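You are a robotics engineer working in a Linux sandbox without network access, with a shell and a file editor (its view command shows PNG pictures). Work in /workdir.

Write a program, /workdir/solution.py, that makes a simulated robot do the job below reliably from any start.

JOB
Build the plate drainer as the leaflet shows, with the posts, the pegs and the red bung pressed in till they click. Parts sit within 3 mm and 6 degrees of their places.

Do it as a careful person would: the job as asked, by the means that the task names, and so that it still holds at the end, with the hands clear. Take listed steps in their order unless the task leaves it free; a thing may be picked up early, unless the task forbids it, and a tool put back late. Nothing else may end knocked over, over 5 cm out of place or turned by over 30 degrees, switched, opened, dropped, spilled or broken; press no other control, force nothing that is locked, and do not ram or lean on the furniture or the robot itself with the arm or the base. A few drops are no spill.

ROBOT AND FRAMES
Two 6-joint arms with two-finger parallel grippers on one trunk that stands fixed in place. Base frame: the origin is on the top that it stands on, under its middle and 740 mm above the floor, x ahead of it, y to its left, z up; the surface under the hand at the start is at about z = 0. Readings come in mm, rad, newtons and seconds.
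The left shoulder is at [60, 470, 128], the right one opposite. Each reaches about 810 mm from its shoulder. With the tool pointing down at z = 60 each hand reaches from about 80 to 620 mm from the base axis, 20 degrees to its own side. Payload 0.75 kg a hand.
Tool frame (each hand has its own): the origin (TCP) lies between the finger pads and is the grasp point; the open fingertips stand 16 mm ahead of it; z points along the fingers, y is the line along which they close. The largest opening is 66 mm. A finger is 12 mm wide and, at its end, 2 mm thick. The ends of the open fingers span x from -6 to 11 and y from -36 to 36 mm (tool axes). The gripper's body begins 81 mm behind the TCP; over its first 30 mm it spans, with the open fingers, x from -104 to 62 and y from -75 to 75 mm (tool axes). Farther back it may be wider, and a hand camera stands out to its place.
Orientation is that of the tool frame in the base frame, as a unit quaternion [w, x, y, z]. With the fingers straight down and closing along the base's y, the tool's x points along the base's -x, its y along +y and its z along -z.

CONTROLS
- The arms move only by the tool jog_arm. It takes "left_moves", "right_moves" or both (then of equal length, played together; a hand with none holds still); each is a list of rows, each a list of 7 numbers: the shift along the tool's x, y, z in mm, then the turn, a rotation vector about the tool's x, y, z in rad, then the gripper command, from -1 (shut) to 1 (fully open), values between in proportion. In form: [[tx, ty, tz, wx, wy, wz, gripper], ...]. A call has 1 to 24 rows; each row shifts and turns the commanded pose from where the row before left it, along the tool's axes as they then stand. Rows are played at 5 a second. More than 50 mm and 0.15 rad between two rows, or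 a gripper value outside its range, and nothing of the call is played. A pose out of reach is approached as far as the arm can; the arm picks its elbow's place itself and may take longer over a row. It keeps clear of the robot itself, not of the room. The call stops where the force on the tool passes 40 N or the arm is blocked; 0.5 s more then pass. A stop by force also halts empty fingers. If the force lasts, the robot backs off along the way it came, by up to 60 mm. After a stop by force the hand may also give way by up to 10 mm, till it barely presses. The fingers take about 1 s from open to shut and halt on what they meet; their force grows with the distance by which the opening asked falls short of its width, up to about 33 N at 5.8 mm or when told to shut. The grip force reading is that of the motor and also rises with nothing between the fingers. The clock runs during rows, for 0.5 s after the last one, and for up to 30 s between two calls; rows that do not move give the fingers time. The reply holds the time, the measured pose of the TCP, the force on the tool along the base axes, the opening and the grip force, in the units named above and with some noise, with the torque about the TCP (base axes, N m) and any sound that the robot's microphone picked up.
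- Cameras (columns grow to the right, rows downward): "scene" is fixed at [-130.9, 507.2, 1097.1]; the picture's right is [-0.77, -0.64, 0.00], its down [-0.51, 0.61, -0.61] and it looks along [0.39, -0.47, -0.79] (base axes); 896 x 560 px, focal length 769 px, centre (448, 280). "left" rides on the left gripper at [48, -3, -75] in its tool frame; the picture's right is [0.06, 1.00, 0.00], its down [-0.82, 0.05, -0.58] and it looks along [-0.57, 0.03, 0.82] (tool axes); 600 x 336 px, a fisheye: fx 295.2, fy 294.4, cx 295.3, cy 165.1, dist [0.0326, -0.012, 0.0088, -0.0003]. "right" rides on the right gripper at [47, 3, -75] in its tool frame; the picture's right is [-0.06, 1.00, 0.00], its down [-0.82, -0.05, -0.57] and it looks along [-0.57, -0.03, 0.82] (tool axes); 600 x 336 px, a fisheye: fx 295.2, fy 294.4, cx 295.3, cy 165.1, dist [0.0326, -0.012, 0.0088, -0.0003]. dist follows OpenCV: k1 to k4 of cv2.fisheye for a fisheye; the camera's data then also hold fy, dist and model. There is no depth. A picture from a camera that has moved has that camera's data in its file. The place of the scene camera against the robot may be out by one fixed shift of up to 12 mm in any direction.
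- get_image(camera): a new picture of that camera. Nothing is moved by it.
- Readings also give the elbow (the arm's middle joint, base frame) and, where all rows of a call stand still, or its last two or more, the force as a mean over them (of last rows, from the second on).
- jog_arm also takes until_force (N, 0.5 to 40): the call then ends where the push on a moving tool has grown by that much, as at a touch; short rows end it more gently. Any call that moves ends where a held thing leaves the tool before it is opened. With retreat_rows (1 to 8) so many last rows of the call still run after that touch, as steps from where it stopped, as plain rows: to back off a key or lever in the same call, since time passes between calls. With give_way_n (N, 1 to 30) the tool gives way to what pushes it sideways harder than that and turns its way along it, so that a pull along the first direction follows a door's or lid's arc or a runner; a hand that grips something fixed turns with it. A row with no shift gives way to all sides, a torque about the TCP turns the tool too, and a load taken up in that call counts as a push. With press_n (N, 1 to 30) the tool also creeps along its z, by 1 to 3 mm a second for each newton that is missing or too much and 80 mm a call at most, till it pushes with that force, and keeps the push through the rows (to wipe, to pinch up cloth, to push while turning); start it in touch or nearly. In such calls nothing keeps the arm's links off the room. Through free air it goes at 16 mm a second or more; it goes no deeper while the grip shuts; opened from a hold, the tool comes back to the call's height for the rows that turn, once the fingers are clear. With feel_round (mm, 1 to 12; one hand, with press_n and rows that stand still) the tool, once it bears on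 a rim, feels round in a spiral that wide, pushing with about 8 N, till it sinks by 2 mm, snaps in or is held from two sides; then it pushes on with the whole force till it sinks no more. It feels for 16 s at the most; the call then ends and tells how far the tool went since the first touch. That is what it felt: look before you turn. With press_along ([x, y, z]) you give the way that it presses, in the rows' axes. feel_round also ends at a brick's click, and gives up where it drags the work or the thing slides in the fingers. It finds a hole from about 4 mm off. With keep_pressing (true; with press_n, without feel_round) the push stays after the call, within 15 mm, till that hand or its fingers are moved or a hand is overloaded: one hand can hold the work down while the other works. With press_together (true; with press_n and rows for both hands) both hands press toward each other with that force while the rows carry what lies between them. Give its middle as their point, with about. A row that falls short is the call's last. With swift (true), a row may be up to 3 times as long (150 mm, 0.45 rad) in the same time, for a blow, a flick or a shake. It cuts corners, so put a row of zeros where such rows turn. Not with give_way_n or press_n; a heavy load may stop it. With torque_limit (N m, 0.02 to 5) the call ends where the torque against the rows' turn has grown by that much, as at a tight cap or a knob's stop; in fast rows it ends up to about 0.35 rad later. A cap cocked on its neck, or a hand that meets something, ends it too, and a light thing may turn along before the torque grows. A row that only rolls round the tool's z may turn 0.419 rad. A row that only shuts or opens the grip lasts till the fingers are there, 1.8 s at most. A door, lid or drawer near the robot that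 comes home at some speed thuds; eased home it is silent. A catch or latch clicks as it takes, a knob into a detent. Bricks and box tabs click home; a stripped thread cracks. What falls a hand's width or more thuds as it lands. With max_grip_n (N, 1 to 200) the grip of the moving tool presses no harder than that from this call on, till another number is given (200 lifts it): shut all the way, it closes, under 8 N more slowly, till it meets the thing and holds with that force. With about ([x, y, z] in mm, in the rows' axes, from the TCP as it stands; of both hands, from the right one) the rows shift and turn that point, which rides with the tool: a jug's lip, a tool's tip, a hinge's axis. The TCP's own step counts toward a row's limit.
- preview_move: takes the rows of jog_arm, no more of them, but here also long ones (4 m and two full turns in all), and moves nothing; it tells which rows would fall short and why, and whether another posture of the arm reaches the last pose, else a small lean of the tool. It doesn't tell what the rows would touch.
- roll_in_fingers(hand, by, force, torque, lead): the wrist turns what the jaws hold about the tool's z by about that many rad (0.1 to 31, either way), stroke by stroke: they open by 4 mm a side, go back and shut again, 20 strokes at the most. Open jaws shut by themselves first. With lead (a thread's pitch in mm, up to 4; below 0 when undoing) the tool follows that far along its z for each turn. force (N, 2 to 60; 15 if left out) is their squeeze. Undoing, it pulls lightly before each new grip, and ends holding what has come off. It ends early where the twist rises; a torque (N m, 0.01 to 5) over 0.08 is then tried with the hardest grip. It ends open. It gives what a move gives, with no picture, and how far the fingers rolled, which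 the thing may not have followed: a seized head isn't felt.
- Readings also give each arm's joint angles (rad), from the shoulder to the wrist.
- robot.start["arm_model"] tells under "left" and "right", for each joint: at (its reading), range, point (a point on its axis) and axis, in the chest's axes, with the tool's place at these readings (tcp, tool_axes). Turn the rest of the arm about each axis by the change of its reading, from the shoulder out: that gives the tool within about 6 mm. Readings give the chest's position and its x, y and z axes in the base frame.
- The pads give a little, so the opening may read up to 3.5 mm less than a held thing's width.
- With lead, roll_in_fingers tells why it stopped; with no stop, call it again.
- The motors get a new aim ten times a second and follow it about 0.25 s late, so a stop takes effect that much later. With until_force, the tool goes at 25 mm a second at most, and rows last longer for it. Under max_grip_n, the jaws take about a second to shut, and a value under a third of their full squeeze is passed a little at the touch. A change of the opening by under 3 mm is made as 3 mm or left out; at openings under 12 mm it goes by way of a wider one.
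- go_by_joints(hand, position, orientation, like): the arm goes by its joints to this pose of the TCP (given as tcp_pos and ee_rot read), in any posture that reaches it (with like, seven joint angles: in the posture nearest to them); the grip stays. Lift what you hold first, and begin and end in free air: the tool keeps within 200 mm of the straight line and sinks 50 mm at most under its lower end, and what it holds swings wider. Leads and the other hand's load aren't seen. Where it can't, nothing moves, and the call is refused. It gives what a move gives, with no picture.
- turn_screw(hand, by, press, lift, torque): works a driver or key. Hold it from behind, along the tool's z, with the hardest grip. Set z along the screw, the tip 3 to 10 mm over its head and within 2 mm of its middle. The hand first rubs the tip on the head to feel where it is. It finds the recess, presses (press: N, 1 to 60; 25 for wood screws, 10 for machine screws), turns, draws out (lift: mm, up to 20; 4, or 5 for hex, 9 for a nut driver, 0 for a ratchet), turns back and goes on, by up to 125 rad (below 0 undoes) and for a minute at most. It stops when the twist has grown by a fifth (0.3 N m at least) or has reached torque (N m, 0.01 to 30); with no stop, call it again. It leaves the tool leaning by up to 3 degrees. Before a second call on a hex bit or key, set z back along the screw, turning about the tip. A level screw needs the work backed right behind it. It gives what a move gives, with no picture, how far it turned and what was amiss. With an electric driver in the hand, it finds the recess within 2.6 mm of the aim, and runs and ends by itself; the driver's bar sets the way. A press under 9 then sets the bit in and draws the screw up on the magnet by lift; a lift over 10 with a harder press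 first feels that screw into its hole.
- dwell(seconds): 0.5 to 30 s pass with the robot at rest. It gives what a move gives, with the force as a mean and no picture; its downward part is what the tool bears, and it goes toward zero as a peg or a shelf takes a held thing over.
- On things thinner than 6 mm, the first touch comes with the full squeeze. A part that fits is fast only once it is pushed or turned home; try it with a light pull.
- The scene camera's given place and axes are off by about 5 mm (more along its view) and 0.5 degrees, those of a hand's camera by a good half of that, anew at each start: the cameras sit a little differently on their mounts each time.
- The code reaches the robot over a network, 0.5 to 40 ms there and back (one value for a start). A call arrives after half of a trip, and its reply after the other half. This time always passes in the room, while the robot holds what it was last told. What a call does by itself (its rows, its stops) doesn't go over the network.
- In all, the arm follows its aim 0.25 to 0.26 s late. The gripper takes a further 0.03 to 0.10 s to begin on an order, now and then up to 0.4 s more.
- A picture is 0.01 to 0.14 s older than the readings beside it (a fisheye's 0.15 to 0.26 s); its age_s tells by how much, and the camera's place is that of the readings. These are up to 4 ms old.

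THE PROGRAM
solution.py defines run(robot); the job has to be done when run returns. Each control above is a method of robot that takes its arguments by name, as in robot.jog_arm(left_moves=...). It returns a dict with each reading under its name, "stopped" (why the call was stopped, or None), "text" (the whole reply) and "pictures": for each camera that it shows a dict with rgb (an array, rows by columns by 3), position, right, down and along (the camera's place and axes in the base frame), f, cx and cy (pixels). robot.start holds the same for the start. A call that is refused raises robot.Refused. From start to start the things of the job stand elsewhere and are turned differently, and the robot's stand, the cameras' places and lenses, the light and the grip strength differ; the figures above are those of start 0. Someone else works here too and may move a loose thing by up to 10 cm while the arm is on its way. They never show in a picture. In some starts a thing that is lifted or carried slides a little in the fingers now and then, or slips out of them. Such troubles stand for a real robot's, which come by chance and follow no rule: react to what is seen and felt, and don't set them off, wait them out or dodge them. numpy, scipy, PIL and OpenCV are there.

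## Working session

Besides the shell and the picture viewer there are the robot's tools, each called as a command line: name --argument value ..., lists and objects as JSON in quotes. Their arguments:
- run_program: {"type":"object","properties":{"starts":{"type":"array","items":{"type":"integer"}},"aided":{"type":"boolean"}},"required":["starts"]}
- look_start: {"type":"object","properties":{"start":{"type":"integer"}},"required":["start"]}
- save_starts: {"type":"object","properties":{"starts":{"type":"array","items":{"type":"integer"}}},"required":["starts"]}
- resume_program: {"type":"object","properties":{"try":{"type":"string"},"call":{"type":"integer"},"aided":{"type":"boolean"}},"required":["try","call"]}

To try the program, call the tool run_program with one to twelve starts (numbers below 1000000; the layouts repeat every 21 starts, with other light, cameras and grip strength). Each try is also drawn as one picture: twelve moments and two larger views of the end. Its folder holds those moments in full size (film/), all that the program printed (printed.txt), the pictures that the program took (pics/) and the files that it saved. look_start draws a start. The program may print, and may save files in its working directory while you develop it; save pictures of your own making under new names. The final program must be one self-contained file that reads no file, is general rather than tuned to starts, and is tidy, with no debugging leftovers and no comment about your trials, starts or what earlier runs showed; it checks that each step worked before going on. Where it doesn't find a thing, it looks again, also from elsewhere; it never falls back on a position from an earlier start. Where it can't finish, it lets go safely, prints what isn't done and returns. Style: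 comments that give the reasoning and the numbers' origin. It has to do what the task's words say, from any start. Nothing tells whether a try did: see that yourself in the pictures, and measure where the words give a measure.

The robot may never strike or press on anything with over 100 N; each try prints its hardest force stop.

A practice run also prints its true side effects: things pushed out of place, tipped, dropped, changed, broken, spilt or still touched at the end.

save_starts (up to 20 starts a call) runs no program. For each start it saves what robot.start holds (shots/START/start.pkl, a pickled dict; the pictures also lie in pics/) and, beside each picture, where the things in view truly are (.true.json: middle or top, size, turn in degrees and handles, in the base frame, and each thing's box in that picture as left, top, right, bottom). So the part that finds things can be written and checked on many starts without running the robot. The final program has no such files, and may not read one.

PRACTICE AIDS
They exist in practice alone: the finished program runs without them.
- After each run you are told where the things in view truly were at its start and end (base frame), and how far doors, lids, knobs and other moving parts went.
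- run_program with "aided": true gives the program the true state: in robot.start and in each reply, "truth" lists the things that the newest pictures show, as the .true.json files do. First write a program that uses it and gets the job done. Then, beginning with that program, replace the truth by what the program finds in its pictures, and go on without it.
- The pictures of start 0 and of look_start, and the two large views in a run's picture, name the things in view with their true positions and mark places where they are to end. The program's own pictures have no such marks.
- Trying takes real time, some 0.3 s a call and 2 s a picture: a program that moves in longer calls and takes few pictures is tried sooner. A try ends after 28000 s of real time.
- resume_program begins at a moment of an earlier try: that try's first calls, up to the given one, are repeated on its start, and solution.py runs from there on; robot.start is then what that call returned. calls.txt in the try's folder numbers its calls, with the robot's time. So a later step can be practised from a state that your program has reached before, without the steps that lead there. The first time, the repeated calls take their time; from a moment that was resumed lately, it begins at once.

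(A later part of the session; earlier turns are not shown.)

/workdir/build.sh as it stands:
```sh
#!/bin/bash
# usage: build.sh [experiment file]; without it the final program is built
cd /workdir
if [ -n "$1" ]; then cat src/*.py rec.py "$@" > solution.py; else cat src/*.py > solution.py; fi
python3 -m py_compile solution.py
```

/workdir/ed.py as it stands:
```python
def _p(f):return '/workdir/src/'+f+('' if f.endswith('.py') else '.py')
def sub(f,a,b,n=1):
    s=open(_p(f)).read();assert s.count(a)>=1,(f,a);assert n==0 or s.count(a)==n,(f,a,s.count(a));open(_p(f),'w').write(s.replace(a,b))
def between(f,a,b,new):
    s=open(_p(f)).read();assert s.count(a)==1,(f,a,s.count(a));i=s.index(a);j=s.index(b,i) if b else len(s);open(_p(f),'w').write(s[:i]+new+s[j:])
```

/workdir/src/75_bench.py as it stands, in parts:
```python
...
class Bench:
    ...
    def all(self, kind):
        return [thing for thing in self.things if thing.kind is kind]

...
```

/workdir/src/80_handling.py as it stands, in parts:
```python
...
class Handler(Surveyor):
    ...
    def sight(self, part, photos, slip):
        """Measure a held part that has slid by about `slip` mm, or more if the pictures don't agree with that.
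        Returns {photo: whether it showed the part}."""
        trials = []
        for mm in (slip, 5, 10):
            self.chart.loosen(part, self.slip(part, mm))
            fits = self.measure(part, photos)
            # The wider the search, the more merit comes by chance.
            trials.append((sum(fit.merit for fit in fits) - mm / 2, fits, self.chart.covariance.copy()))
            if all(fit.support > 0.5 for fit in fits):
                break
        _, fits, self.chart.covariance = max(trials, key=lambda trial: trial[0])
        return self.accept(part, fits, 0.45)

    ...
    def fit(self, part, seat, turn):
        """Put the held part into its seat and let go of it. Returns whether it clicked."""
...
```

```bash
cd /workdir; cat src/00_head.py src/40_parts.py; cat drop.py rec.py skip.py
```

```text
"""Builds the plate drainer."""

import copy
from contextlib import suppress
from functools import cache, cached_property, partial
from itertools import chain, islice, product

import cv2
import numpy as np
from scipy.linalg import block_diag
from scipy.ndimage import gaussian_filter
from scipy.spatial.distance import cdist
from scipy.spatial.transform import Rotation

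cv2.setNumThreads(1)        # the pictures are small: more threads only add overhead

# ---------------------------------------------------------------------------------------------
# The kit. Dimensions were measured on close-up pictures. Each part's origin is the middle of
# its foot. The base's x runs from the drain to the caddy, its y toward the pegs.
# ---------------------------------------------------------------------------------------------

FLOOR = 6.0                                                     # the base's inner floor
HOOP_XS = [-96.0 + 26 * i for i in range(6)]
LEG, HOOP_TOP = 45.0, 93.0                                      # half the span; the top bar's axis
PEG_SOCKETS = [(70.0, 48.0), (108.0, 48.0)]
CORNERS = [(-134.0, 84.0), (-134.0, -84.0), (134.0, 84.0), (134.0, -84.0)]
DRAIN = (-128.0, 0.0)
FENCE = (90.0, -32.0)


def base_shape():
    s = Shape()
    s.frame(150, 100, 19.7, Z, 1, BLUISH, step=7)
    s.frame(147.1, 97.1, 19.7, Z, -1, BRIGHT, step=7)
    s.frame(150, 100, 0, -Z, 1, BLUISH, step=9)
    s.solid_walls(150, 100, 3, 20)
    s.solid_box((-150, -100, 0), (150, 100, FLOOR))
    s.frame(32.8, 39.8, 21.7, Z, 1, BRIGHT, FENCE)
    s.frame(30.1, 37.1, 21.7, Z, -1, BRIGHT, FENCE)
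    s.solid_walls(33, 40, 3, 22, FENCE)
    for x in HOOP_XS[:5]:
        for side in (1, -1):
            s.line((x + 13 + side * 1.15, -55, 11), (x + 13 + side * 1.15, 55, 11), Z, side * X, BRIGHT, 12)
    # Sockets: place, height, outer radius, bore's radius. Each bore has a chamfer 1.1 mm deep.
    sockets = ([(x, y, 32, 7.4, 2.8) for x in HOOP_XS for y in (LEG, -LEG)] + [(*DRAIN, 16, 11.5, 7.1)]
               + [(*p, 26, 8.4, 4.1) for p in PEG_SOCKETS] + [(*p, 28, 10.5, 6.0) for p in CORNERS])
    for x, y, top, outer, bore in sockets:
        s.ring((x, y, top), outer, (0, 1), (1, 0), BRIGHT)
        s.ring((x, y, top - 1.1), bore, (-1, 1), (-1, 0), BRIGHT, 12)
        s.outline((x, y, FLOOR + 1), (x, y, top - 2), outer, ANY, 6)
        s.solid_bar((x, y, 0), (x, y, top - 1.6), outer)
    return s


def stand_shape():
    """The wooden stand that the hoops and the divider come in; its origin is under the hoops."""
    s = Shape()
    s.box(106.2, 56.2, 0, 32, ANY, (-14.7, 0), 7)
    for side in (1, -1):
        s.box(2.6, 26.9, 32, 52, ANY, (-105 + side * 5.3, 0))
    return s


def block_shape():
    """The wooden block that the posts and the pegs come in."""
    s = Shape()
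    s.box(65, 38, 0, 23, ANY)
    return s


def hoop_shape():
    s, bend = Shape(), np.linspace(0, np.pi / 2, 5)
    half = np.vstack([(0, LEG + 0.2, 0), (0, LEG - 17.8, HOOP_TOP - 18) + 18 * np.c_[0 * bend, np.cos(bend), np.sin(bend)]])
    wire = np.vstack([half, half[::-1] * (1, -1, 1)])
    for a, b in zip(wire, wire[1:]):
        s.outline(a, b, 2.3, ANY)
        s.solid_bar(a, b, 2.5)
    for side in (1, -1):
        s.ring((0, side * (LEG + 0.2), 0), 2.1, (0, -1), (1, 0), ANY, 8)
    return s


def divider_shape():
    s, half = Shape(), np.array([(0, 25.3, 0), (0, 25.3, 82.5), (0, 13.1, 97.9)])
    rim = np.vstack([half, half[::-1] * (1, -1, 1), half[:1]])
    for a, b in zip(rim, rim[1:]):
        for side in (1, -1):
            s.line(a + side * 1.9 * X, b + side * 1.9 * X, side * X, np.cross(b - a, X), YELLOWISH, 3)
    for y, z in ((25.3, 82.5), (21.2, 87.6), (17.2, 92.8), (13.1, 97.9)):
        s.solid_box((-1.9, -y, 0), (1.9, y, z))
    return s


def caddy_shape():
    s = Shape()
    s.frame(28.8, 35.8, 84.7, Z, 1, GREENISH, step=3)
    s.frame(26.2, 33.2, 84.7, Z, -1, BRIGHT, step=3)
    s.frame(28.8, 35.8, 0, -Z, 1, GREENISH, step=4)
    s.upright_edges(28.8, 35.8, 1, 84, GREENISH)
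    s.solid_walls(28.8, 35.8, 2.6, 84.7)
    s.solid_box((-28.8, -35.8, 0), (28.8, 35.8, 3))
    return s


def post_shape():
    s = Shape()
    s.drum(5.9, 0, 18, ANY, (1, 0), 3)          # spigot
    s.drum(7.95, 18, 88, ANY)
    s.drum(3.9, 88, 110, ANY, (0, 1), 3)        # pin
    return s


def peg_shape():
    s = Shape()
    s.drum(4, 0, 18, TEALISH, (1, 0), 3)        # spigot
    s.drum(6.05, 18, 112, TEALISH, (1, 0))
    s.drum(8.4, 112, 122.5, TEALISH, (1, 1), 3)
    s.ring(126 * Z, 5, (0, 1), (1, 1), TEALISH, 12)
    s.solid_bar(122 * Z, 126 * Z, 5)
    return s


def bung_shape():
    s = Shape()
    s.drum(6.9, 0, 6.8, REDDISH, (1, 0), 2)     # plug
    s.drum(11, 6.8, 10, REDDISH, (1, 1), 1.5)   # flange
    s.drum(6.5, 10, 24, REDDISH, (0, 1), 3)     # knob
    return s


def rail_shape(half, cue):
    s, neck = Shape(), half - 7.8
    for side in (1, -1):
        eye = side * half * X
        for z, way in ((9.7, 1), (0, -1)):
            s.line((-neck, side * 6.15, z), (neck, side * 6.15, z), way * Z, side * Y, cue)
            s.ring(eye + z * Z, 9.85, (0, way), (1, 0), cue, 24, lambda out: out[:, 0] * side > -0.7)
        s.ring(eye + 9.7 * Z, 5.85, (0, 1), (-1, 1), cue)
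        s.ring(eye + 8.3 * Z, 4.3, (-1, 1), (-1, 0), cue)
        s.outline(eye + Z, eye + 9 * Z, 9.85, cue, 3)
        s.solid_bar(eye, eye + 9.7 * Z, 9.85)
    s.solid_box((-neck, -6.15, 0), (neck, 6.15, 9.7))
    return s


def leaflet_shape():
    """A board 433 by 300 mm that leans back by 27 degrees; its origin is under its lower edge."""
    s, up = Shape(), np.array([138.0, 0, 267])
    face = np.cross(up, Y)
    for a, b, out in ((-216 * Y, 216 * Y, -up), (up - 216 * Y, up + 216 * Y, up), (216 * Y, up + 216 * Y, Y),
                      (-216 * Y, up - 216 * Y, -Y)):
        s.line(a, b, face, unit(out) - 5 * unit(face), BRIGHT, 9)
    for share in np.linspace(0, 1, 15)[1:]:
        s.solid_box((up[0] * share - 5, -216, 0), (200, 216, up[2] * share))
    return s


def room_shape():
    """The table's far right corner, and the walls that stand 10 mm beyond its edges."""
    s = Shape()
    s.line((-560, 0, 0), (-10, 0, 0), Z, -5 * Z - Y, YELLOWISH, 9)
    s.line((0, 10, 0), (0, 900, 0), Z, -5 * Z + X, YELLOWISH, 9)
    s.solid_box((10, -2000, 0), (2000, 2000, 2000))
    s.solid_box((-2000, -2000, 0), (2000, -10, 2000))
    return s


def trunk_shape():
    """The camera's mast and the feet of both arms, in the base frame."""
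    s = Shape()
    s.solid_bar(0 * Z, 75 * Z, 58)
    s.solid_bar(0 * Z, 900 * Z, 32)
    for side in (1, -1):
        foot = np.array([60, side * 470, 0])
        s.solid_bar(foot, foot + 20 * Z, 112)
        s.solid_bar(foot, foot + 85 * Z, 75)
    return s


class Grasp:
    """A way to hold a part: `point` lies between the pads, `depth` mm from their ends."""

    def __init__(self, point, depth, width, yaw=0.0, pitch=0.0, roll=0.0, cost=0.0, spare=12.0, frame=IDENTITY):
        self.tool = frame @ pose(point, pointing(yaw, pitch, roll)) @ shift(-PAD_X, 0, depth - TIP_Z)
        self.width, self.cost = width, cost + (abs(pitch) + abs(roll)) / 30
        # Room for an error of some millimetres, but the fingers stay slim between neighbours.
        self.opening = min(width + spare, OPEN)


# Paints: the lowest and highest tints (see Photo.tints) against the table's wood, with a margin
# for shade and glare.
GREY = (0.2, -0.15, -1.2), (0.7, 0.1, 0.8)
BLACK = (0.16, -0.15, -3.0), (0.7, 0.1, -0.25)
WHITE = (0.15, -0.15, 0.1), (0.7, 0.1, 3.0)
BLUE = (0.62, -0.25, -3.0), (3.0, 0.1, 3.0)
TEAL = (0.5, 0.12, -3.0), (3.0, 0.55, 3.0)
GREEN = (-0.1, 0.28, -3.0), (0.65, 3.0, 3.0)
YELLOW = (-3.0, 0.15, -3.0), (-0.3, 3.0, 3.0)
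RED = (-3.0, -3.0, -3.0), (0.2, -0.22, 3.0)


class Kind:
    """A sort of thing.

    turns: how many ways round it looks the same. tips: the points that must meet its seat.
    grasps: holds good enough to fit it. offers: more holds, good only for bringing it nearer.
    pinches: (point, direction, width) where fingers can shut on it however it has fallen.
    presses: where the shut fingers bear on it, if it has to click. berth: extra room to give it.
    play: how far along its x and y it may miss its seat and still go in.
    slender: it skids or swings in the fingers if it is pushed against its seat's rim.
    """

    def __init__(self, name, shape, paint=None, turns=1, tips=((0, 0, 0),), grasps=(), offers=(), pinches=(),
                 presses=(), berth=0.0, play=(1.4, 1.4), slender=False):
        self.name, self.shape, self.paint, self.tips = name, shape, paint, np.array(tips, float)
        self.berth, self.play, self.slender = berth, play, slender
        self.turns = [spin(Z, 2 * np.pi * i / turns) for i in range(turns)]
        self.grasps, self.offers, self.pinches, self.presses = list(grasps), list(offers), list(pinches), list(presses)
        # A thing stands by itself if its foot is at least a third as wide as it is high.
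        size = np.ptp(shape.bounds, axis=0)
        self.stands = 3 * size[:2].min() > size[2]
        # Points that show the paint: a little inside the edges, and low enough to have table behind.
        points = shape.samples[shape.samples[:, 2] < 130, :3]
        self.painted = 0.95 * points + 0.05 * shape.middle


def tip_down(height, pitch, width):
    """A hold on an upright axis with the fingertips' lowest corner at a given height."""
    return Grasp((height + 4.75 * np.sin(pitch * DEG)) * Z, 0, width, pitch=pitch, spare=10)


def rail_kind(name, half, cue, paint):
    grasps = [Grasp((x * half, 0, 5), 3.2 - abs(pitch) / 16, 12.3, pitch=pitch, cost=abs(x) * 4)
              for x in (0, -0.25, 0.25, -0.5, 0.5) for pitch in (0, 12, 24, 36, -15, -30)]
    # Leaning sideways, the fingers pinch it across its corners: for a rail by a wall or far off.
    offers = [Grasp((x * half, 0, 5.2), 1.5 - abs(pitch) / 12, 13.5, 0, pitch, roll, abs(x) * 2, 6)
              for x in (0, -0.6, 0.6) for pitch in (0, 20, -20) for roll in (14, -14, 26, -26)]
    pinches = [((x * half, 0, 4.85), way, width) for x in (0, 0.35, 0.7) for way, width in ((Y, 12.3), (Z, 9.7))]
    return Kind(name, rail_shape(half, cue), paint, 2, [(half, 0, 0), (-half, 0, 0)], grasps, offers, pinches)


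BASE = Kind("base", base_shape(), GREY)
STAND = Kind("stand", stand_shape())
BLOCK = Kind("block", block_shape())
LEAFLET = Kind("leaflet", leaflet_shape(), WHITE, berth=6)
ROOM = Kind("room", room_shape(), WHITE, berth=6)
TRUNK = Kind("trunk", trunk_shape(), BLACK, berth=6)
BUNG = Kind("bung", bung_shape(), RED, 24, grasps=[tip_down(13.5, pitch, 13) for pitch in (0, 12, 24)],
            offers=[tip_down(13.5, pitch, 13) for pitch in (36, 48)],
            pinches=[(19 * Z, Y, 13), (8.4 * Z, Y, 22)],
            presses=[tip_down(10.5, pitch, 13) for pitch in (0, 12, 24)])
PEG = Kind("peg", peg_shape(), TEAL, 24,
           grasps=[Grasp(z * Z, 12, 12, pitch=pitch) for z, pitch in ((80, 0), (76, 12), (66, 22), (90, 42))]
           + [Grasp(117 * Z, 7, 16.8, pitch=pitch, cost=1.5) for pitch in (0, 15, 30)],
           pinches=[(z * Z, Y, 12) for z in (30, 60, 95)],
           presses=[tip_down(126, pitch, 0) for pitch in (0, 10)])
POST = Kind("post", post_shape(), None, 24,
            grasps=[Grasp(z * Z, 12, 16, pitch=pitch) for z, pitch in ((70, 0), (70, 12), (70, 24), (70, 36), (52, 44))],
            pinches=[(z * Z, Y, 16) for z in (28, 52, 78)],
            presses=[tip_down(88.5, pitch, 7.8) for pitch in (0, 12, 24, 36)])
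# A round wire may be taken from the side as well, which lengthens the arm's reach and shows a leg.
HOOP = Kind("hoop", hoop_shape(), WHITE, 2, [(0, LEG, 0), (0, -LEG, 0)],
            [Grasp((0, y, HOOP_TOP), 9, 5, 90, pitch, side * roll) for y, pitch in ((-18, -4), (-10, -12))
             for roll in (15, 27, 38, 48, 56) for side in (1, -1)],
            [Grasp((0, side * LEG, 58), 10, 5, 90, -side * pitch) for pitch in (55, 70, 85) for side in (1, -1)],
            [(point, rotation(wire * angle * DEG) @ X, 5) for angle in range(0, 180, 30)
             for point, wire in (((0, 15, HOOP_TOP), Y), ((0, LEG, 60), Z), ((0, LEG, 22), Z))], slender=True)
# With the hand leaning by some 20 degrees, its camera sights along the divider's edge into the groove.
DIVIDER = Kind("divider", divider_shape(), YELLOW, 2, [(0, 25, 0), (0, -25, 0)],
               [Grasp((0, -6, 90), 4, 3.8, 90, pitch, cost=abs(pitch - 20) / 12) for pitch in (-12, 0, 10, 20, 30)],
               [Grasp((0, side * 14, 48), 6, 3.8, 90, -side * pitch) for pitch in (55, 70, 85) for side in (1, -1)]
               + [Grasp(48 * Z, 10, 50.6, 0, pitch) for pitch in (60, 75)],
               [(z * Z, Y, 50.6) for z in (15, 48)] + [((0, y, z), X, 3.8) for y, z in ((0, 8), (18, 15), (18, 65), (0, 90))],
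               play=(0.6, 1.0), slender=True)
CADDY = Kind("caddy", caddy_shape(), GREEN, 2, [(29, 36, 0), (-29, -36, 0), (29, -36, 0), (-29, 36, 0)],
             [Grasp((0, -12, 72), 8, 58, 90, pitch) for pitch in (0, -12, 15, -25, 30)]
             + [Grasp((side * 27.5, -16, 77), 8, 2.6, 90, pitch, cost=0.8) for side in (1, -1) for pitch in (0, -12, 15, 30)]
             + [Grasp((-8, side * 34.5, 77), 8, 2.6, 0, pitch, cost=0.9) for side in (1, -1) for pitch in (0, -12, 15, 30)],
             pinches=[((0, y, z), X, 58) for y in (0, 22) for z in (14, 42, 70)]
             + [((x, 34.5, 79), Y, 2.6) for x in (-10, 10)] + [((27.5, y, 79), X, 2.6) for y in (-16, 16)])
LONG_RAIL = rail_kind("long rail", 134, BLUISH, BLUE)
SHORT_RAIL = rail_kind("short rail", 84, DARK, BLACK)

KIT = {BUNG: 1, HOOP: 6, PEG: 2, CADDY: 1, DIVIDER: 1, POST: 4, LONG_RAIL: 2, SHORT_RAIL: 2}
# How the parts come, nearest to the base first.
PACKED = {STAND: [(HOOP, shift(75 - 30 * i, 0, 4)) for i in range(6)] + [(DIVIDER, shift(-105, 0, 32))],
          BLOCK: [(PEG, shift(x, 20, 5)) for x in (0, 45)]
                 + [(POST, shift(x, y, 5)) for x, y in ((-45, 20), (-45, -20), (0, -20), (45, -20))]}


# test harness: parts are let go of on purpose to practise the recovery
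DROPS={}
_pick=Handler.pick
def _pick2(B,arm,part,*a):
    _pick(B,arm,part,*a)
    k=part.kind.name
    if DROPS.get(k):
        d=DROPS[k].pop(0)
        if d is None:return
        with suppress(Trouble):arm.go(shift(*d[:3])@arm.place@spin(X,d[3]*DEG),speed=60)
        note('DROP',k,part.place[:3,3]);arm.open_to(arm.grasp.width+20);arm.play([arm.command]*3);arm.open_to(0);raise Trouble('test drop')
Handler.pick=_pick2
def _build(B):
    base=B.survey();S=list(B.seats(base))
    for i in PLAN:
        try:B.install(S[i])
        except Trouble as e:
            print('SKIP',S[i].kind.name,repr(e));note('SKIP',traceback.format_exc());B.finish()
            for t in B.all(S[i].kind):
                if t.taken and t not in B.fitted:B.fitted.append(t)
Builder.build=_build
_hunt=Surveyor.hunt
def _hunt2(B,t):
    B.looks=0;_hunt(B,t);note('FOUND',t.kind.name,moved(t.place,t.kind.shape.middle),'z axis',t.place[:3,2],'x axis',t.place[:3,0])
Surveyor.hunt=_hunt2
_heaps=Surveyor.heaps
def _heaps2(B,t,photos,spot):
    B.looks+=1
    if B.looks>2:raise Missing('test: gave up')
    r=_heaps(B,t,photos,spot);note('heaps',[p.n for p in photos],len(r));return r
Surveyor.heaps=_heaps2
class Rec:
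    """Development wrapper: records every call and reply."""
    def __init__(s,robot):
        import time
        s._r=robot;s.start=robot.start;s.Refused=robot.Refused;s.log=[('start',{},s._strip(robot.start))];s._t=time.time()
    def _strip(s,o):
        o=dict(o);o['pictures']={c:{k:v for k,v in p.items() if k!='rgb'} for c,p in o.get('pictures',{}).items()};return o
    def __getattr__(s,n):
        def f(**k):
            o=getattr(s._r,n)(**k);s.log.append((n,k,s._strip(o)))
            for c,p in o.get('pictures',{}).items():
                import cv2,os
                os.makedirs('im',exist_ok=True);cv2.imwrite(f'im/{len(s.log)-1:04d}_{c}.png',p['rgb'][...,::-1])
            return o
        return f
    def save(s):
        import pickle,time
        pickle.dump(s.log,open('log.pkl','wb'));print('real',round(time.time()-s._t),end=' ')
import os,time,pickle,traceback
np.set_printoptions(suppress=True,linewidth=200,precision=2)
_LOG=[None]
def note(*a):
    if _LOG[0] is None:_LOG[0]=open('trace.txt','w',buffering=1)
    print(*a,file=_LOG[0])
_accept=Bench.accept
def _accept2(B,t,fits,least):
    es=[six_of(inverse(inverse(f.photo.camera)@t.place)@f.place) for f in fits];r=_accept(B,t,fits,least)
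    for f,e in zip(fits,es):
        ph=f.photo;note(f'   [{ph.n}] {ph.arm.side[0]} {t.kind.name} n={f.count} s={f.support:.2f}',e[:3].round(1),(e[3:]/DEG).round(1),'' if r[ph] else 'REJECTED')
        ph.shown=getattr(ph,'shown',[])+[t];snap(B,ph,ph.shown)
    return r
Bench.accept=_accept2
_photo=Arm.photograph
def _photo2(a):
    p=_photo(a);p.n=len(a.robot.log)-1
    if _B:snap(_B[-1],p,[])
    return p
_B=[];_init=Bench.__init__
def _init2(B,r):_init(B,r);_B.append(B)
Bench.__init__=_init2
Arm.photograph=_photo2
def snap(B,ph,things):
    os.makedirs('ov',exist_ok=True)
    pickle.dump(dict(side=ph.arm.side,cam=ph.camera,clear=cv2.imencode('.png',ph.clear)[1],things=[(t.kind.name,t.place,t in things or t.holder in things and t.holder.kind in PACKED) for t in B.things]),open(f'ov/{ph.n:04d}.pkl','wb'))
_REF=[None]
_play=Arm.play
def _play2(a,commands,**k):
    try:_play(a,commands,**k)
    finally:
        o=a.robot.log[-1][2];said=' | '.join(l for l in o['text'].split('\n') if not l.startswith(('left','right','clock','chest','stops so')))
        if _REF[0] and _REF[0][0] is a:
            e=_REF[0][1]();note(f'    {len(a.robot.log)-1}',e.round(1),'F',np.array(o.get(a.side+'_mean force',o[a.side+'_contact_force'])).round(1),'gap',a.gap,'lag',((a.command-a.angles)*1e3).round().astype(int),said)
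        elif said:note(f'    {len(a.robot.log)-1}',a.side,said)
Arm.play=_play2
def traced(cls,name,ref=None):
    f=getattr(cls,name)
    def g(B,*a,**k):
        def d(x):
            if isinstance(x,(Thing,Seat)):return x.kind.name
            if isinstance(x,Arm):return x.side
            if isinstance(x,Grasp):return 'grasp'+str([(K.grasps+K.offers+K.presses).index(x) for K in KINDS_ if x in K.grasps+K.offers+K.presses])
            return x if isinstance(x,(int,float,str)) else ''
        R=B.right.robot;note('>',name,*map(d,a),f'#{len(R.log)}',f"t={[o['clock'] for _,_,o in R.log[-40:] if 'clock' in o][-1]} cpu={time.process_time():.0f}")
        old=_REF[0]
        if ref:_REF[0]=ref(B,*a)
        try:
            r=f(B,*a,**k)
            if r is not None:note('<',name,r if not isinstance(r,(Thing,Seat)) else r.place[:3,3])
            return r
        except Trouble as e:note('! ',name,e);raise
        finally:_REF[0]=old
    setattr(cls,name,g)
KINDS_=[k for k in list(globals().values()) if isinstance(k,Kind)]
def _lower_ref(B,part,goal,seat,stop):
    return part.holder,lambda:(moved(inverse(goal(seat.depth)@part.seat)@part.place,part.kind.tips[:2])-part.kind.tips[:2]).ravel()
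def _press_ref(B,arm,*a):
    r=arm.place;return arm,lambda:pose_error(arm.place,r)*(1,1,1,57,57,57)
_pr=Handler.press;Handler.press=lambda B,*a:_pr(*a)
traced(Handler,'lower',_lower_ref);traced(Handler,'press',_press_ref)
for n_ in('pick','reach_for','fit','inspect','press_home','shows_in','set_down','watch'):traced(Handler,n_)
for n_ in('hunt','confirm','find','calibrate','rummage'):traced(Surveyor,n_)
for n_ in('install','recover','lay_down'):traced(Builder,n_)
_run=run
def run(robot):
    robot=Rec(robot)
    try:_run(robot)
    except Exception:
        note(traceback.format_exc());print(traceback.format_exc()[-300:])
    finally:robot.save();import resource;print('rss',resource.getrusage(0).ru_maxrss//1000,'cpu',round(time.process_time()))
_heaps=Surveyor.heaps
def _heaps2(B,t,photos,spot):
    B.looks=getattr(B,'looks',0)+1
    if B.looks>8:raise Missing('test: gave up')
    r=_heaps(B,t,photos,spot);note('heaps',[p.n for p in photos],len(r));return r
Surveyor.heaps=_heaps2
```

```bash
cd /workdir; cat > e.py <<'EOF'
from ed import *
sub('80_handling','''            if all(fit.support > 0.5 for fit in fits):
                break
        _, fits''','''            if mm > slip and all(fit.support > 0.5 for fit in max(trials, key=lambda trial: trial[0])[1]):
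                break
        _, fits''')
EOF
python3 e.py; ./build.sh skip.py; (time python3 fake.py quick 0 5 11) 2>&1 | tail -30; cat src/55_arm.py
```

```text
== 0
real 23 rss 111 cpu 24
== 5
real 24 rss 122 cpu 48
== 11
real 23 rss 131 cpu 71

real	1m10.510s
user	1m10.339s
sys	0m0.308s
# ---------------------------------------------------------------------------------------------
# An arm: its kinematics, the errors of these, and moves that allow for the joints' friction.
# ---------------------------------------------------------------------------------------------

class Trouble(Exception):
    """A step did not work out; the caller may try it another way."""


class Missing(Trouble):
    """A thing was looked for everywhere in vain."""


class Chain:
    """The arm as robot.start describes it: six revolute joints."""

    JOINTS = [0, 1, 3, 4, 5, 6]     # the third entry of the readings is no joint

    def __init__(self, start, side):
        model, chest = start["arm_model"][side], pose(start["chest position"])
        self.home, self.limits = np.array(model["at"])[self.JOINTS], np.array(model["range"])[self.JOINTS]
        self.axes = unit(np.array(model["axis"])[self.JOINTS])
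        self.points = moved(chest, np.array(model["point"])[self.JOINTS])
        self.tool = chest @ pose(model["tcp"], Rotation.from_matrix(np.transpose(model["tool_axes"])).as_matrix())
        self.twists = np.zeros((6, 4, 4))
        self.twists[:, :3, :3], self.twists[:, :3, 3] = cross(np.eye(3), self.axes[:, None]), cross(self.points, self.axes)
        self.squares = self.twists @ self.twists

    def forward(self, angles):
        """The tool's pose, and each joint's axis and a point on it, by Rodrigues' formula."""
        turn = (angles - self.home)[:, None, None]
        links = IDENTITY + np.sin(turn) * self.twists + (1 - np.cos(turn)) * self.squares
        for i in range(1, 6):
            links[i] = links[i - 1] @ links[i]
        turned = links[:, :3, :3]
        return links[5] @ self.tool, dots(turned, self.axes[:, None]), dots(turned, self.points[:, None]) + links[:, :3, 3]

    def slopes(self, angles):
        """The tool's pose and its Jacobian."""
        tool, axes, points = self.forward(angles)
        return tool, jacobian(tool, axes, points)


def jacobian(tool, axes, points):
    """How each joint shifts and turns the tool, in base axes."""
    return np.concatenate([cross(axes, tool[:3, 3] - points), axes], 1).T


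def pose_error(goal, now):
    return np.concatenate([goal[:3, 3] - now[:3, 3], cv2.Rodrigues(goal[:3, :3] @ now[:3, :3].T)[0].ravel()])


def blend(a, b, share):
    error = pose_error(b, a) * share
    return pose(a[:3, 3] + error[:3], rotation(error[3:]) @ a[:3, :3])


class HandPhoto(Photo):
    def __init__(self, picture, arm):
        super().__init__(picture)
        self.arm = arm
        self.take_at(arm.angles.copy(), arm.gap)

    def take_at(self, angles, gap):
        self.angles = angles
        self.cover([moved(inverse(self.arm.mount), (body + gap / 2 * Y) * (1, side, 1))
                    for body in FINGER_BODIES for side in (1, -1)])

    @property
    def camera(self):
        return self.arm.true_pose(self.angles) @ self.arm.mount


class Arm:
    # What the readings don't know, as standard deviations: where the arm's foot stands, the
    # joints' zeros, the gripper's seat on the wrist, and the sag of shoulder, elbow and wrist.
    ERRORS = np.r_[[5] * 3, [0.6 * DEG] * 3, np.array([3, 3, 3, 4, 4, 4]) * DEG, [0.7] * 3, [0.4 * DEG] * 3,
                   [0.5 * DEG] * 3]
    # How far a joint's command must lead it before it moves (rad), from small reversing steps.
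    SLACK = np.array([1.8, 11.5, 5.5, 1.6, 2.5, 1.8]) * 1e-3
    # With a straighter elbow, friction alone reads as 40 N and stops the move.
    STRAIGHTEST = 0.5
    # Torque (N mm) for each rad that a joint lags, from pressing on the table.
    STIFFNESS = np.array([260, 260, 260, 40, 40, 40]) * 1e3
    # Rows of balls along the upper arm's outer half and along the forearm, as shares of their ends.
    LINKS = np.vstack([np.linspace((0.5, 0.5, 0, 0), (0, 1, 0, 0), 4), np.linspace((0, 0, 1, 0), (0, 0, 0, 1), 8)])

    def __init__(self, robot, side):
        self.robot, self.side, self.chain = robot, side, Chain(robot.start, side)
        self.errors = np.zeros(len(self.ERRORS))
        self.opening, self.clicked, self.grasp, self.last_photo, self.wood = OPEN, False, None, None, None
        self.read(robot.start)
        self.command, self.way = self.angles.copy(), np.zeros(6)
        self.given_mount = self.mount = inverse(self.chain.tool) @ camera_pose(robot.start["pictures"][side])

    def refined(self, angles, measured, rounding):
        """Joint angles that square rounded ones with the tool's measured pose."""
        tool, slopes = self.chain.slopes(angles)
        weighed = slopes.T / np.array([0.12] * 3 + [1e-3] * 3) ** 2
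        return angles + np.linalg.solve(weighed @ slopes + np.eye(6) / rounding ** 2, weighed @ pose_error(measured, tool))

    def read(self, reply):
        w, x, y, z = reply[self.side + "_ee_rot"]
        measured = pose(reply[self.side + "_tcp_pos"], Rotation.from_quat([x, y, z, w]).as_matrix())
        self.angles = self.refined(np.array(reply[self.side + "_joint angles"])[Chain.JOINTS], measured, 6e-4)
        self.gap = reply[self.side + "_finger_gap"]
        self.push = reply.get(self.side + "_mean force", reply[self.side + "_contact_force"])[2]

    def true_frames(self, angles, errors):
        """As Chain.forward, with the errors allowed for."""
        tool, axes, points = self.chain.forward(angles)
        # Sag grows with how far the hand stands out from a joint, here in units of 400 mm.
        out = tool[:3, 3] - 100 * tool[:3, 2] - points
        levers = (out[:, 0] * axes[:, 1] - out[:, 1] * axes[:, 0]) / 400
        bent = angles + errors[6:12]
        bent[[1, 2, 4]] += errors[18:] * levers[[1, 2, 4]]
        tool, axes, points = self.chain.forward(bent)
        foot = nudge(errors[:6])
        foot[:3, 3] += self.chain.points[0] - foot[:3, :3] @ self.chain.points[0]
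        return foot @ tool @ nudge(errors[12:18]), axes @ foot[:3, :3].T, moved(foot, points)

    def true_pose(self, angles):
        return self.true_frames(angles, self.errors)[0]

    def error_slopes(self, angles):
        """How each error nudges the tool, in the tool's frame."""
        back, steps = inverse(self.true_pose(angles)), self.errors + 1e-4 * np.eye(len(self.errors))
        return np.transpose([pose_error(back @ self.true_frames(angles, errors)[0], IDENTITY) for errors in steps]) / 1e-4

    @property
    def place(self):
        return self.true_pose(self.angles)

    def balls(self, angles, in_hand):
        """Balls that fill the arm's links, followed by those given in the tool's frame."""
        tool, axes, points = self.true_frames(angles, self.errors)
        shoulder, elbow, wrist = points[[1, 2, 4]]
        # The upper arm is an L, 300 mm up and 60 mm ahead, with the elbow's motor in its corner.
        corner = shoulder + rotation(-axes[1] * np.arctan(60 / 300)) @ (elbow - shoulder) * 0.98
        links = self.LINKS @ [[*shoulder, 30], [*corner, 50], [*elbow, 46], [*wrist, 32]]
        return np.concatenate([links, moved_balls(tool, in_hand)])

    def posture(self, goal):
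        """Joint angles for a tool pose, elbow up and wrist unflipped, by the nominal geometry."""
        shoulder, elbow, wrist = self.chain.points[[1, 2, 4]]
        upper, fore = np.linalg.norm(elbow - shoulder), np.linalg.norm(wrist - elbow)
        out = goal[:3, 3] - goal[:3, 2] * np.linalg.norm(self.chain.tool[:3, 3] - wrist) - shoulder
        far = np.linalg.norm(out)
        if not 150 < far < upper + fore - 2:
            return None

        def arm_angles(v):
            d = np.linalg.norm(v)
            rise = np.arcsin(v[2] / d) + np.arccos((upper ** 2 + d ** 2 - fore ** 2) / (2 * upper * d))
            bend = np.arccos((d ** 2 - upper ** 2 - fore ** 2) / (2 * upper * fore))
            return np.array([np.arctan2(v[1], v[0]) * self.chain.axes[0, 2], -rise, bend])

        angles = self.chain.home.copy()
        angles[:3] += arm_angles(out) - arm_angles(wrist - shoulder)
        angles[3:5] = 0, self.chain.home[4]
        _, axes, points = self.chain.forward(angles)
        forearm = unit(points[4] - points[2])
        under = np.cross(axes[4], forearm)
        level = self.chain.home[4] - np.arccos(unit(wrist - elbow) @ self.chain.tool[:3, 2])
        angles[3] = np.arctan2(np.cross(under, goal[:3, 2]) @ axes[3], under @ goal[:3, 2])
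        angles[4] = level + np.arccos(np.clip(forearm @ goal[:3, 2], -1, 1))
        tool, axes, _ = self.chain.forward(angles)
        angles[5] = wrap(angles[5] + np.arctan2(np.cross(tool[:3, 0], goal[:3, 0]) @ axes[5], tool[:3, 0] @ goal[:3, 0]))
        return angles

    def solve(self, goal, seed=None):
        """Joint readings at which the tool truly stands at a pose, or None if it is out of reach."""
        angles = self.posture(goal) if seed is None else seed.copy()
        if angles is None:
            return None
        for _ in range(12):
            frames = self.true_frames(angles, self.errors)
            error = pose_error(goal, frames[0])
            if abs(error[:3]).max() < 0.1 and abs(error[3:]).max() < 5e-4:
                return angles
            step = np.linalg.solve(jacobian(*frames) + 1e-9 * np.eye(6), error)
            angles += step / max(1, abs(step).max() / 0.4)
        return None

    def ease(self, angles):
        """How far (rad) a posture is from the joints' ends, a straight elbow and a straight wrist."""
        if angles is None:
            return -1.0
        ends = np.minimum(angles - self.chain.limits[:, 0], self.chain.limits[:, 1] - angles).min()
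        return min(ends - 0.1, angles[2] - self.STRAIGHTEST, angles[4] - 0.25)

    def play(self, commands, **options):
        """Send joint commands as rows of jog_arm, one row each."""
        grip = float(np.clip(2 * self.opening / OPEN - 1, -1, 1))
        for first in range(0, len(commands), 24):
            rows, here = [], self.chain.forward(self.command)[0]
            for command in commands[first:first + 24]:
                there = self.chain.forward(command)[0]
                rows.append([*six_of(inverse(here) @ there).tolist(), grip])
                here, self.command = there, command.copy()
            reply = self.robot.jog_arm(**{self.side + "_moves": rows}, **options)
            self.read(reply)
            self.clicked |= "snap" in reply["text"]
            if reply["stopped"]:
                self.command, self.way = self.angles.copy(), np.zeros(6)
                raise Trouble(f"the {self.side} arm {reply['stopped']}")

    def rows_between(self, first, last, speed):
        """Even steps of the joints that jog_arm accepts: 50 mm and 0.15 rad a row, five a second."""
        count = 1
        while True:
            steps = np.linspace(first, last, count + 1)
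            poses = [self.chain.forward(step)[0] for step in steps]
            moves = np.array([pose_error(b, a) for a, b in zip(poses, poses[1:])])
            excess = max(np.linalg.norm(moves[:, :3], axis=1).max() / min(48, speed / 5 + 15),
                         np.linalg.norm(moves[:, 3:], axis=1).max() / 0.145, abs(steps[1] - first).max() / 0.2)
            if excess <= 1:
                return list(steps[1:])
            count = max(count + 1, int(count * excess))

    def lag(self, angles, way):
        """How far the commands lead the joints, which came to a posture going up (1) or down (-1)."""
        tool, _, points = self.chain.forward(angles)
        # The shoulder's friction and sag grow with how far out it holds the hand.
        lever = np.hypot(*(tool[:2, 3] - 100 * tool[:2, 2] - points[1, :2])) / 400
        lag = way * self.SLACK
        lag[1] = (lag[1] - 0.018) * lever + 0.012
        return lag

    def follow(self, path, speed=200.0):
        """Run through joint postures. Each command leads by the slack in the way its joint goes."""
        before, commands = self.angles.copy(), []
        here, command, way = self.angles.copy(), self.command.copy(), np.zeros(6)
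        for posture in path:
            going = abs(posture - here) > 6e-4
            way[going], here[going] = np.sign(posture - here)[going], posture[going]
            goal = np.where(going, posture + self.lag(posture, way), command)
            rows = self.rows_between(command, goal, speed)
            # The motors lag by a good row, so a long run rests for one lest it cut the next corner.
            commands += rows + [goal] * (len(rows) > 1)
            command = goal
        self.play(commands + [command] * (len(rows) == 1))
        # Rows are only steps, so the true command is unknown: infer it from where the joints rest.
        slid = (way != 0) & (abs(self.angles - before) > 1.5e-3)
        self.way[slid] = way[slid]
        in_band = np.clip(self.command, *(self.angles + self.lag(self.angles, np.full(6, w)) for w in (-1, 1)))
        inferred = np.where(slid, self.angles + self.lag(self.angles, self.way), in_band)
        # Stick and slip scatter the joints by about 4 mrad, and that much is not to be learnt from.
        self.command = inferred + np.clip(0.4 * (self.command - inferred), -0.003, 0.003)

    def line(self, goals, speed=200.0, start=None):
        """The postures along straight lines through tool poses, a row's time apart."""
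        angles = self.angles if start is None else start
        here, path = self.true_pose(angles), []
        for goal in goals:
            error = pose_error(goal, here)
            count = int(np.ceil(max(np.linalg.norm(error[:3]) / (speed / 5), np.linalg.norm(error[3:]) / 0.12, 0.1)))
            for i in range(count):
                angles = self.solve(blend(here, goal, (i + 1) / count), angles)
                if self.ease(angles) < -0.09:
                    raise Trouble(f"a way is out of the {self.side} arm's reach")
                path.append(angles)
            here = goal
        return path

    def go(self, *goals, speed=200.0):
        self.follow(self.line(goals, speed), speed)

    def creep(self, goal, points):
        """A small step to a pose that puts the given points of the tool's frame first, tilt last."""
        place, slopes = self.place, self.chain.slopes(self.angles + self.errors[6:12])[1]
        weights, levers = np.array([3.0, 3.0, 1.2]), moved(place, points) - place[:3, 3]
        rows = [weights[:, None] * (slopes[:3] + np.cross(slopes[3:].T, lever).T) for lever in levers]
        rows = np.vstack(rows + [80 * slopes[3:]])
        wanted = np.r_[(weights * (moved(goal, points) - moved(place, points))).ravel(), 80 * pose_error(goal, place)[3:]]
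        damping = np.full(6, 20.0)
        step = np.linalg.solve(rows.T @ rows + np.diag(damping ** 2), rows.T @ wanted)
        # The shoulder jumps by some 8 mrad when it turns back, so it is not asked for less.
        if step[1] * self.way[1] < 0 and abs(step[1]) < 0.008:
            damping[1] = 1e5
            step = np.linalg.solve(rows.T @ rows + np.diag(damping ** 2), rows.T @ wanted)
        self.follow([self.angles + step], 50)

    def prime(self, goal):
        """Have the shoulder turn back now, if a pose needs that, and not in the middle of fine work."""
        angles = self.solve(goal, self.angles)
        if angles is not None and (angles - self.angles)[1] * self.way[1] <= 0:
            self.follow([self.angles + np.sign(angles - self.angles) * (0, 0.005, 0, 0, 0, 0)], 50)

    def bear_down(self, reference, more):
        """Push down harder by so many newtons, with the tool kept over a reference pose.

        Merely aiming deeper would swing the tool forward, since the wrist follows its command
        while shoulder and elbow lag. So each joint is led by the torque that it has to add.
        """
        slopes, astray = self.chain.slopes(self.angles)[1], pose_error(reference, self.place) * (1, 1, 0, 1, 1, 1)
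        command = self.command + 0.5 * np.linalg.solve(slopes, astray) - more * slopes[2] / self.STIFFNESS
        self.play(self.rows_between(self.command, command, 40) + [command] * 2)

    def open_to(self, opening, **options):
        self.opening = opening
        self.play([self.command] * 2, **options)

    def photograph(self):
        picture = self.robot.get_image(camera=self.side)["pictures"][self.side]
        # A resting arm creeps toward its command, so the picture's own pose is the newest reading.
        self.angles = self.refined(self.angles, camera_pose(picture) @ inverse(self.given_mount), 3e-3)
        photo = HandPhoto(picture, self)
        if self.wood is None:
            # An arm's first picture is mostly table, and nearly all the rest is bluer than that.
            tints = photo.tints[photo.clear > 0]
            blueness = np.percentile(tints[:, 0], 25)
            self.wood = blueness, np.median(tints[abs(tints[:, 0] - blueness) < 0.05, 1])
        self.last_photo = photo
        return photo

    def imagine(self, angles, gap):
        """A stand-in for the picture that another posture would give."""
        photo = copy.copy(self.last_photo)
        photo.take_at(angles, gap)
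        return photo

    def find_fingers(self):
        """The camera sits some millimetres off its given place: measure that on the fingertips."""
        view = View(Photo(self.robot.start["pictures"][self.side]), finger_outline(self.gap), inverse(self.mount))
        fit = match([view], spread(2.5, 0.4))[0]
        if fit.support > 0.6:
            self.mount = inverse(fit.place)


def camera_pose(picture):
    axes = np.transpose([picture["right"], picture["down"], picture["along"]])
    return pose(picture["position"], Rotation.from_matrix(axes).as_matrix())
```

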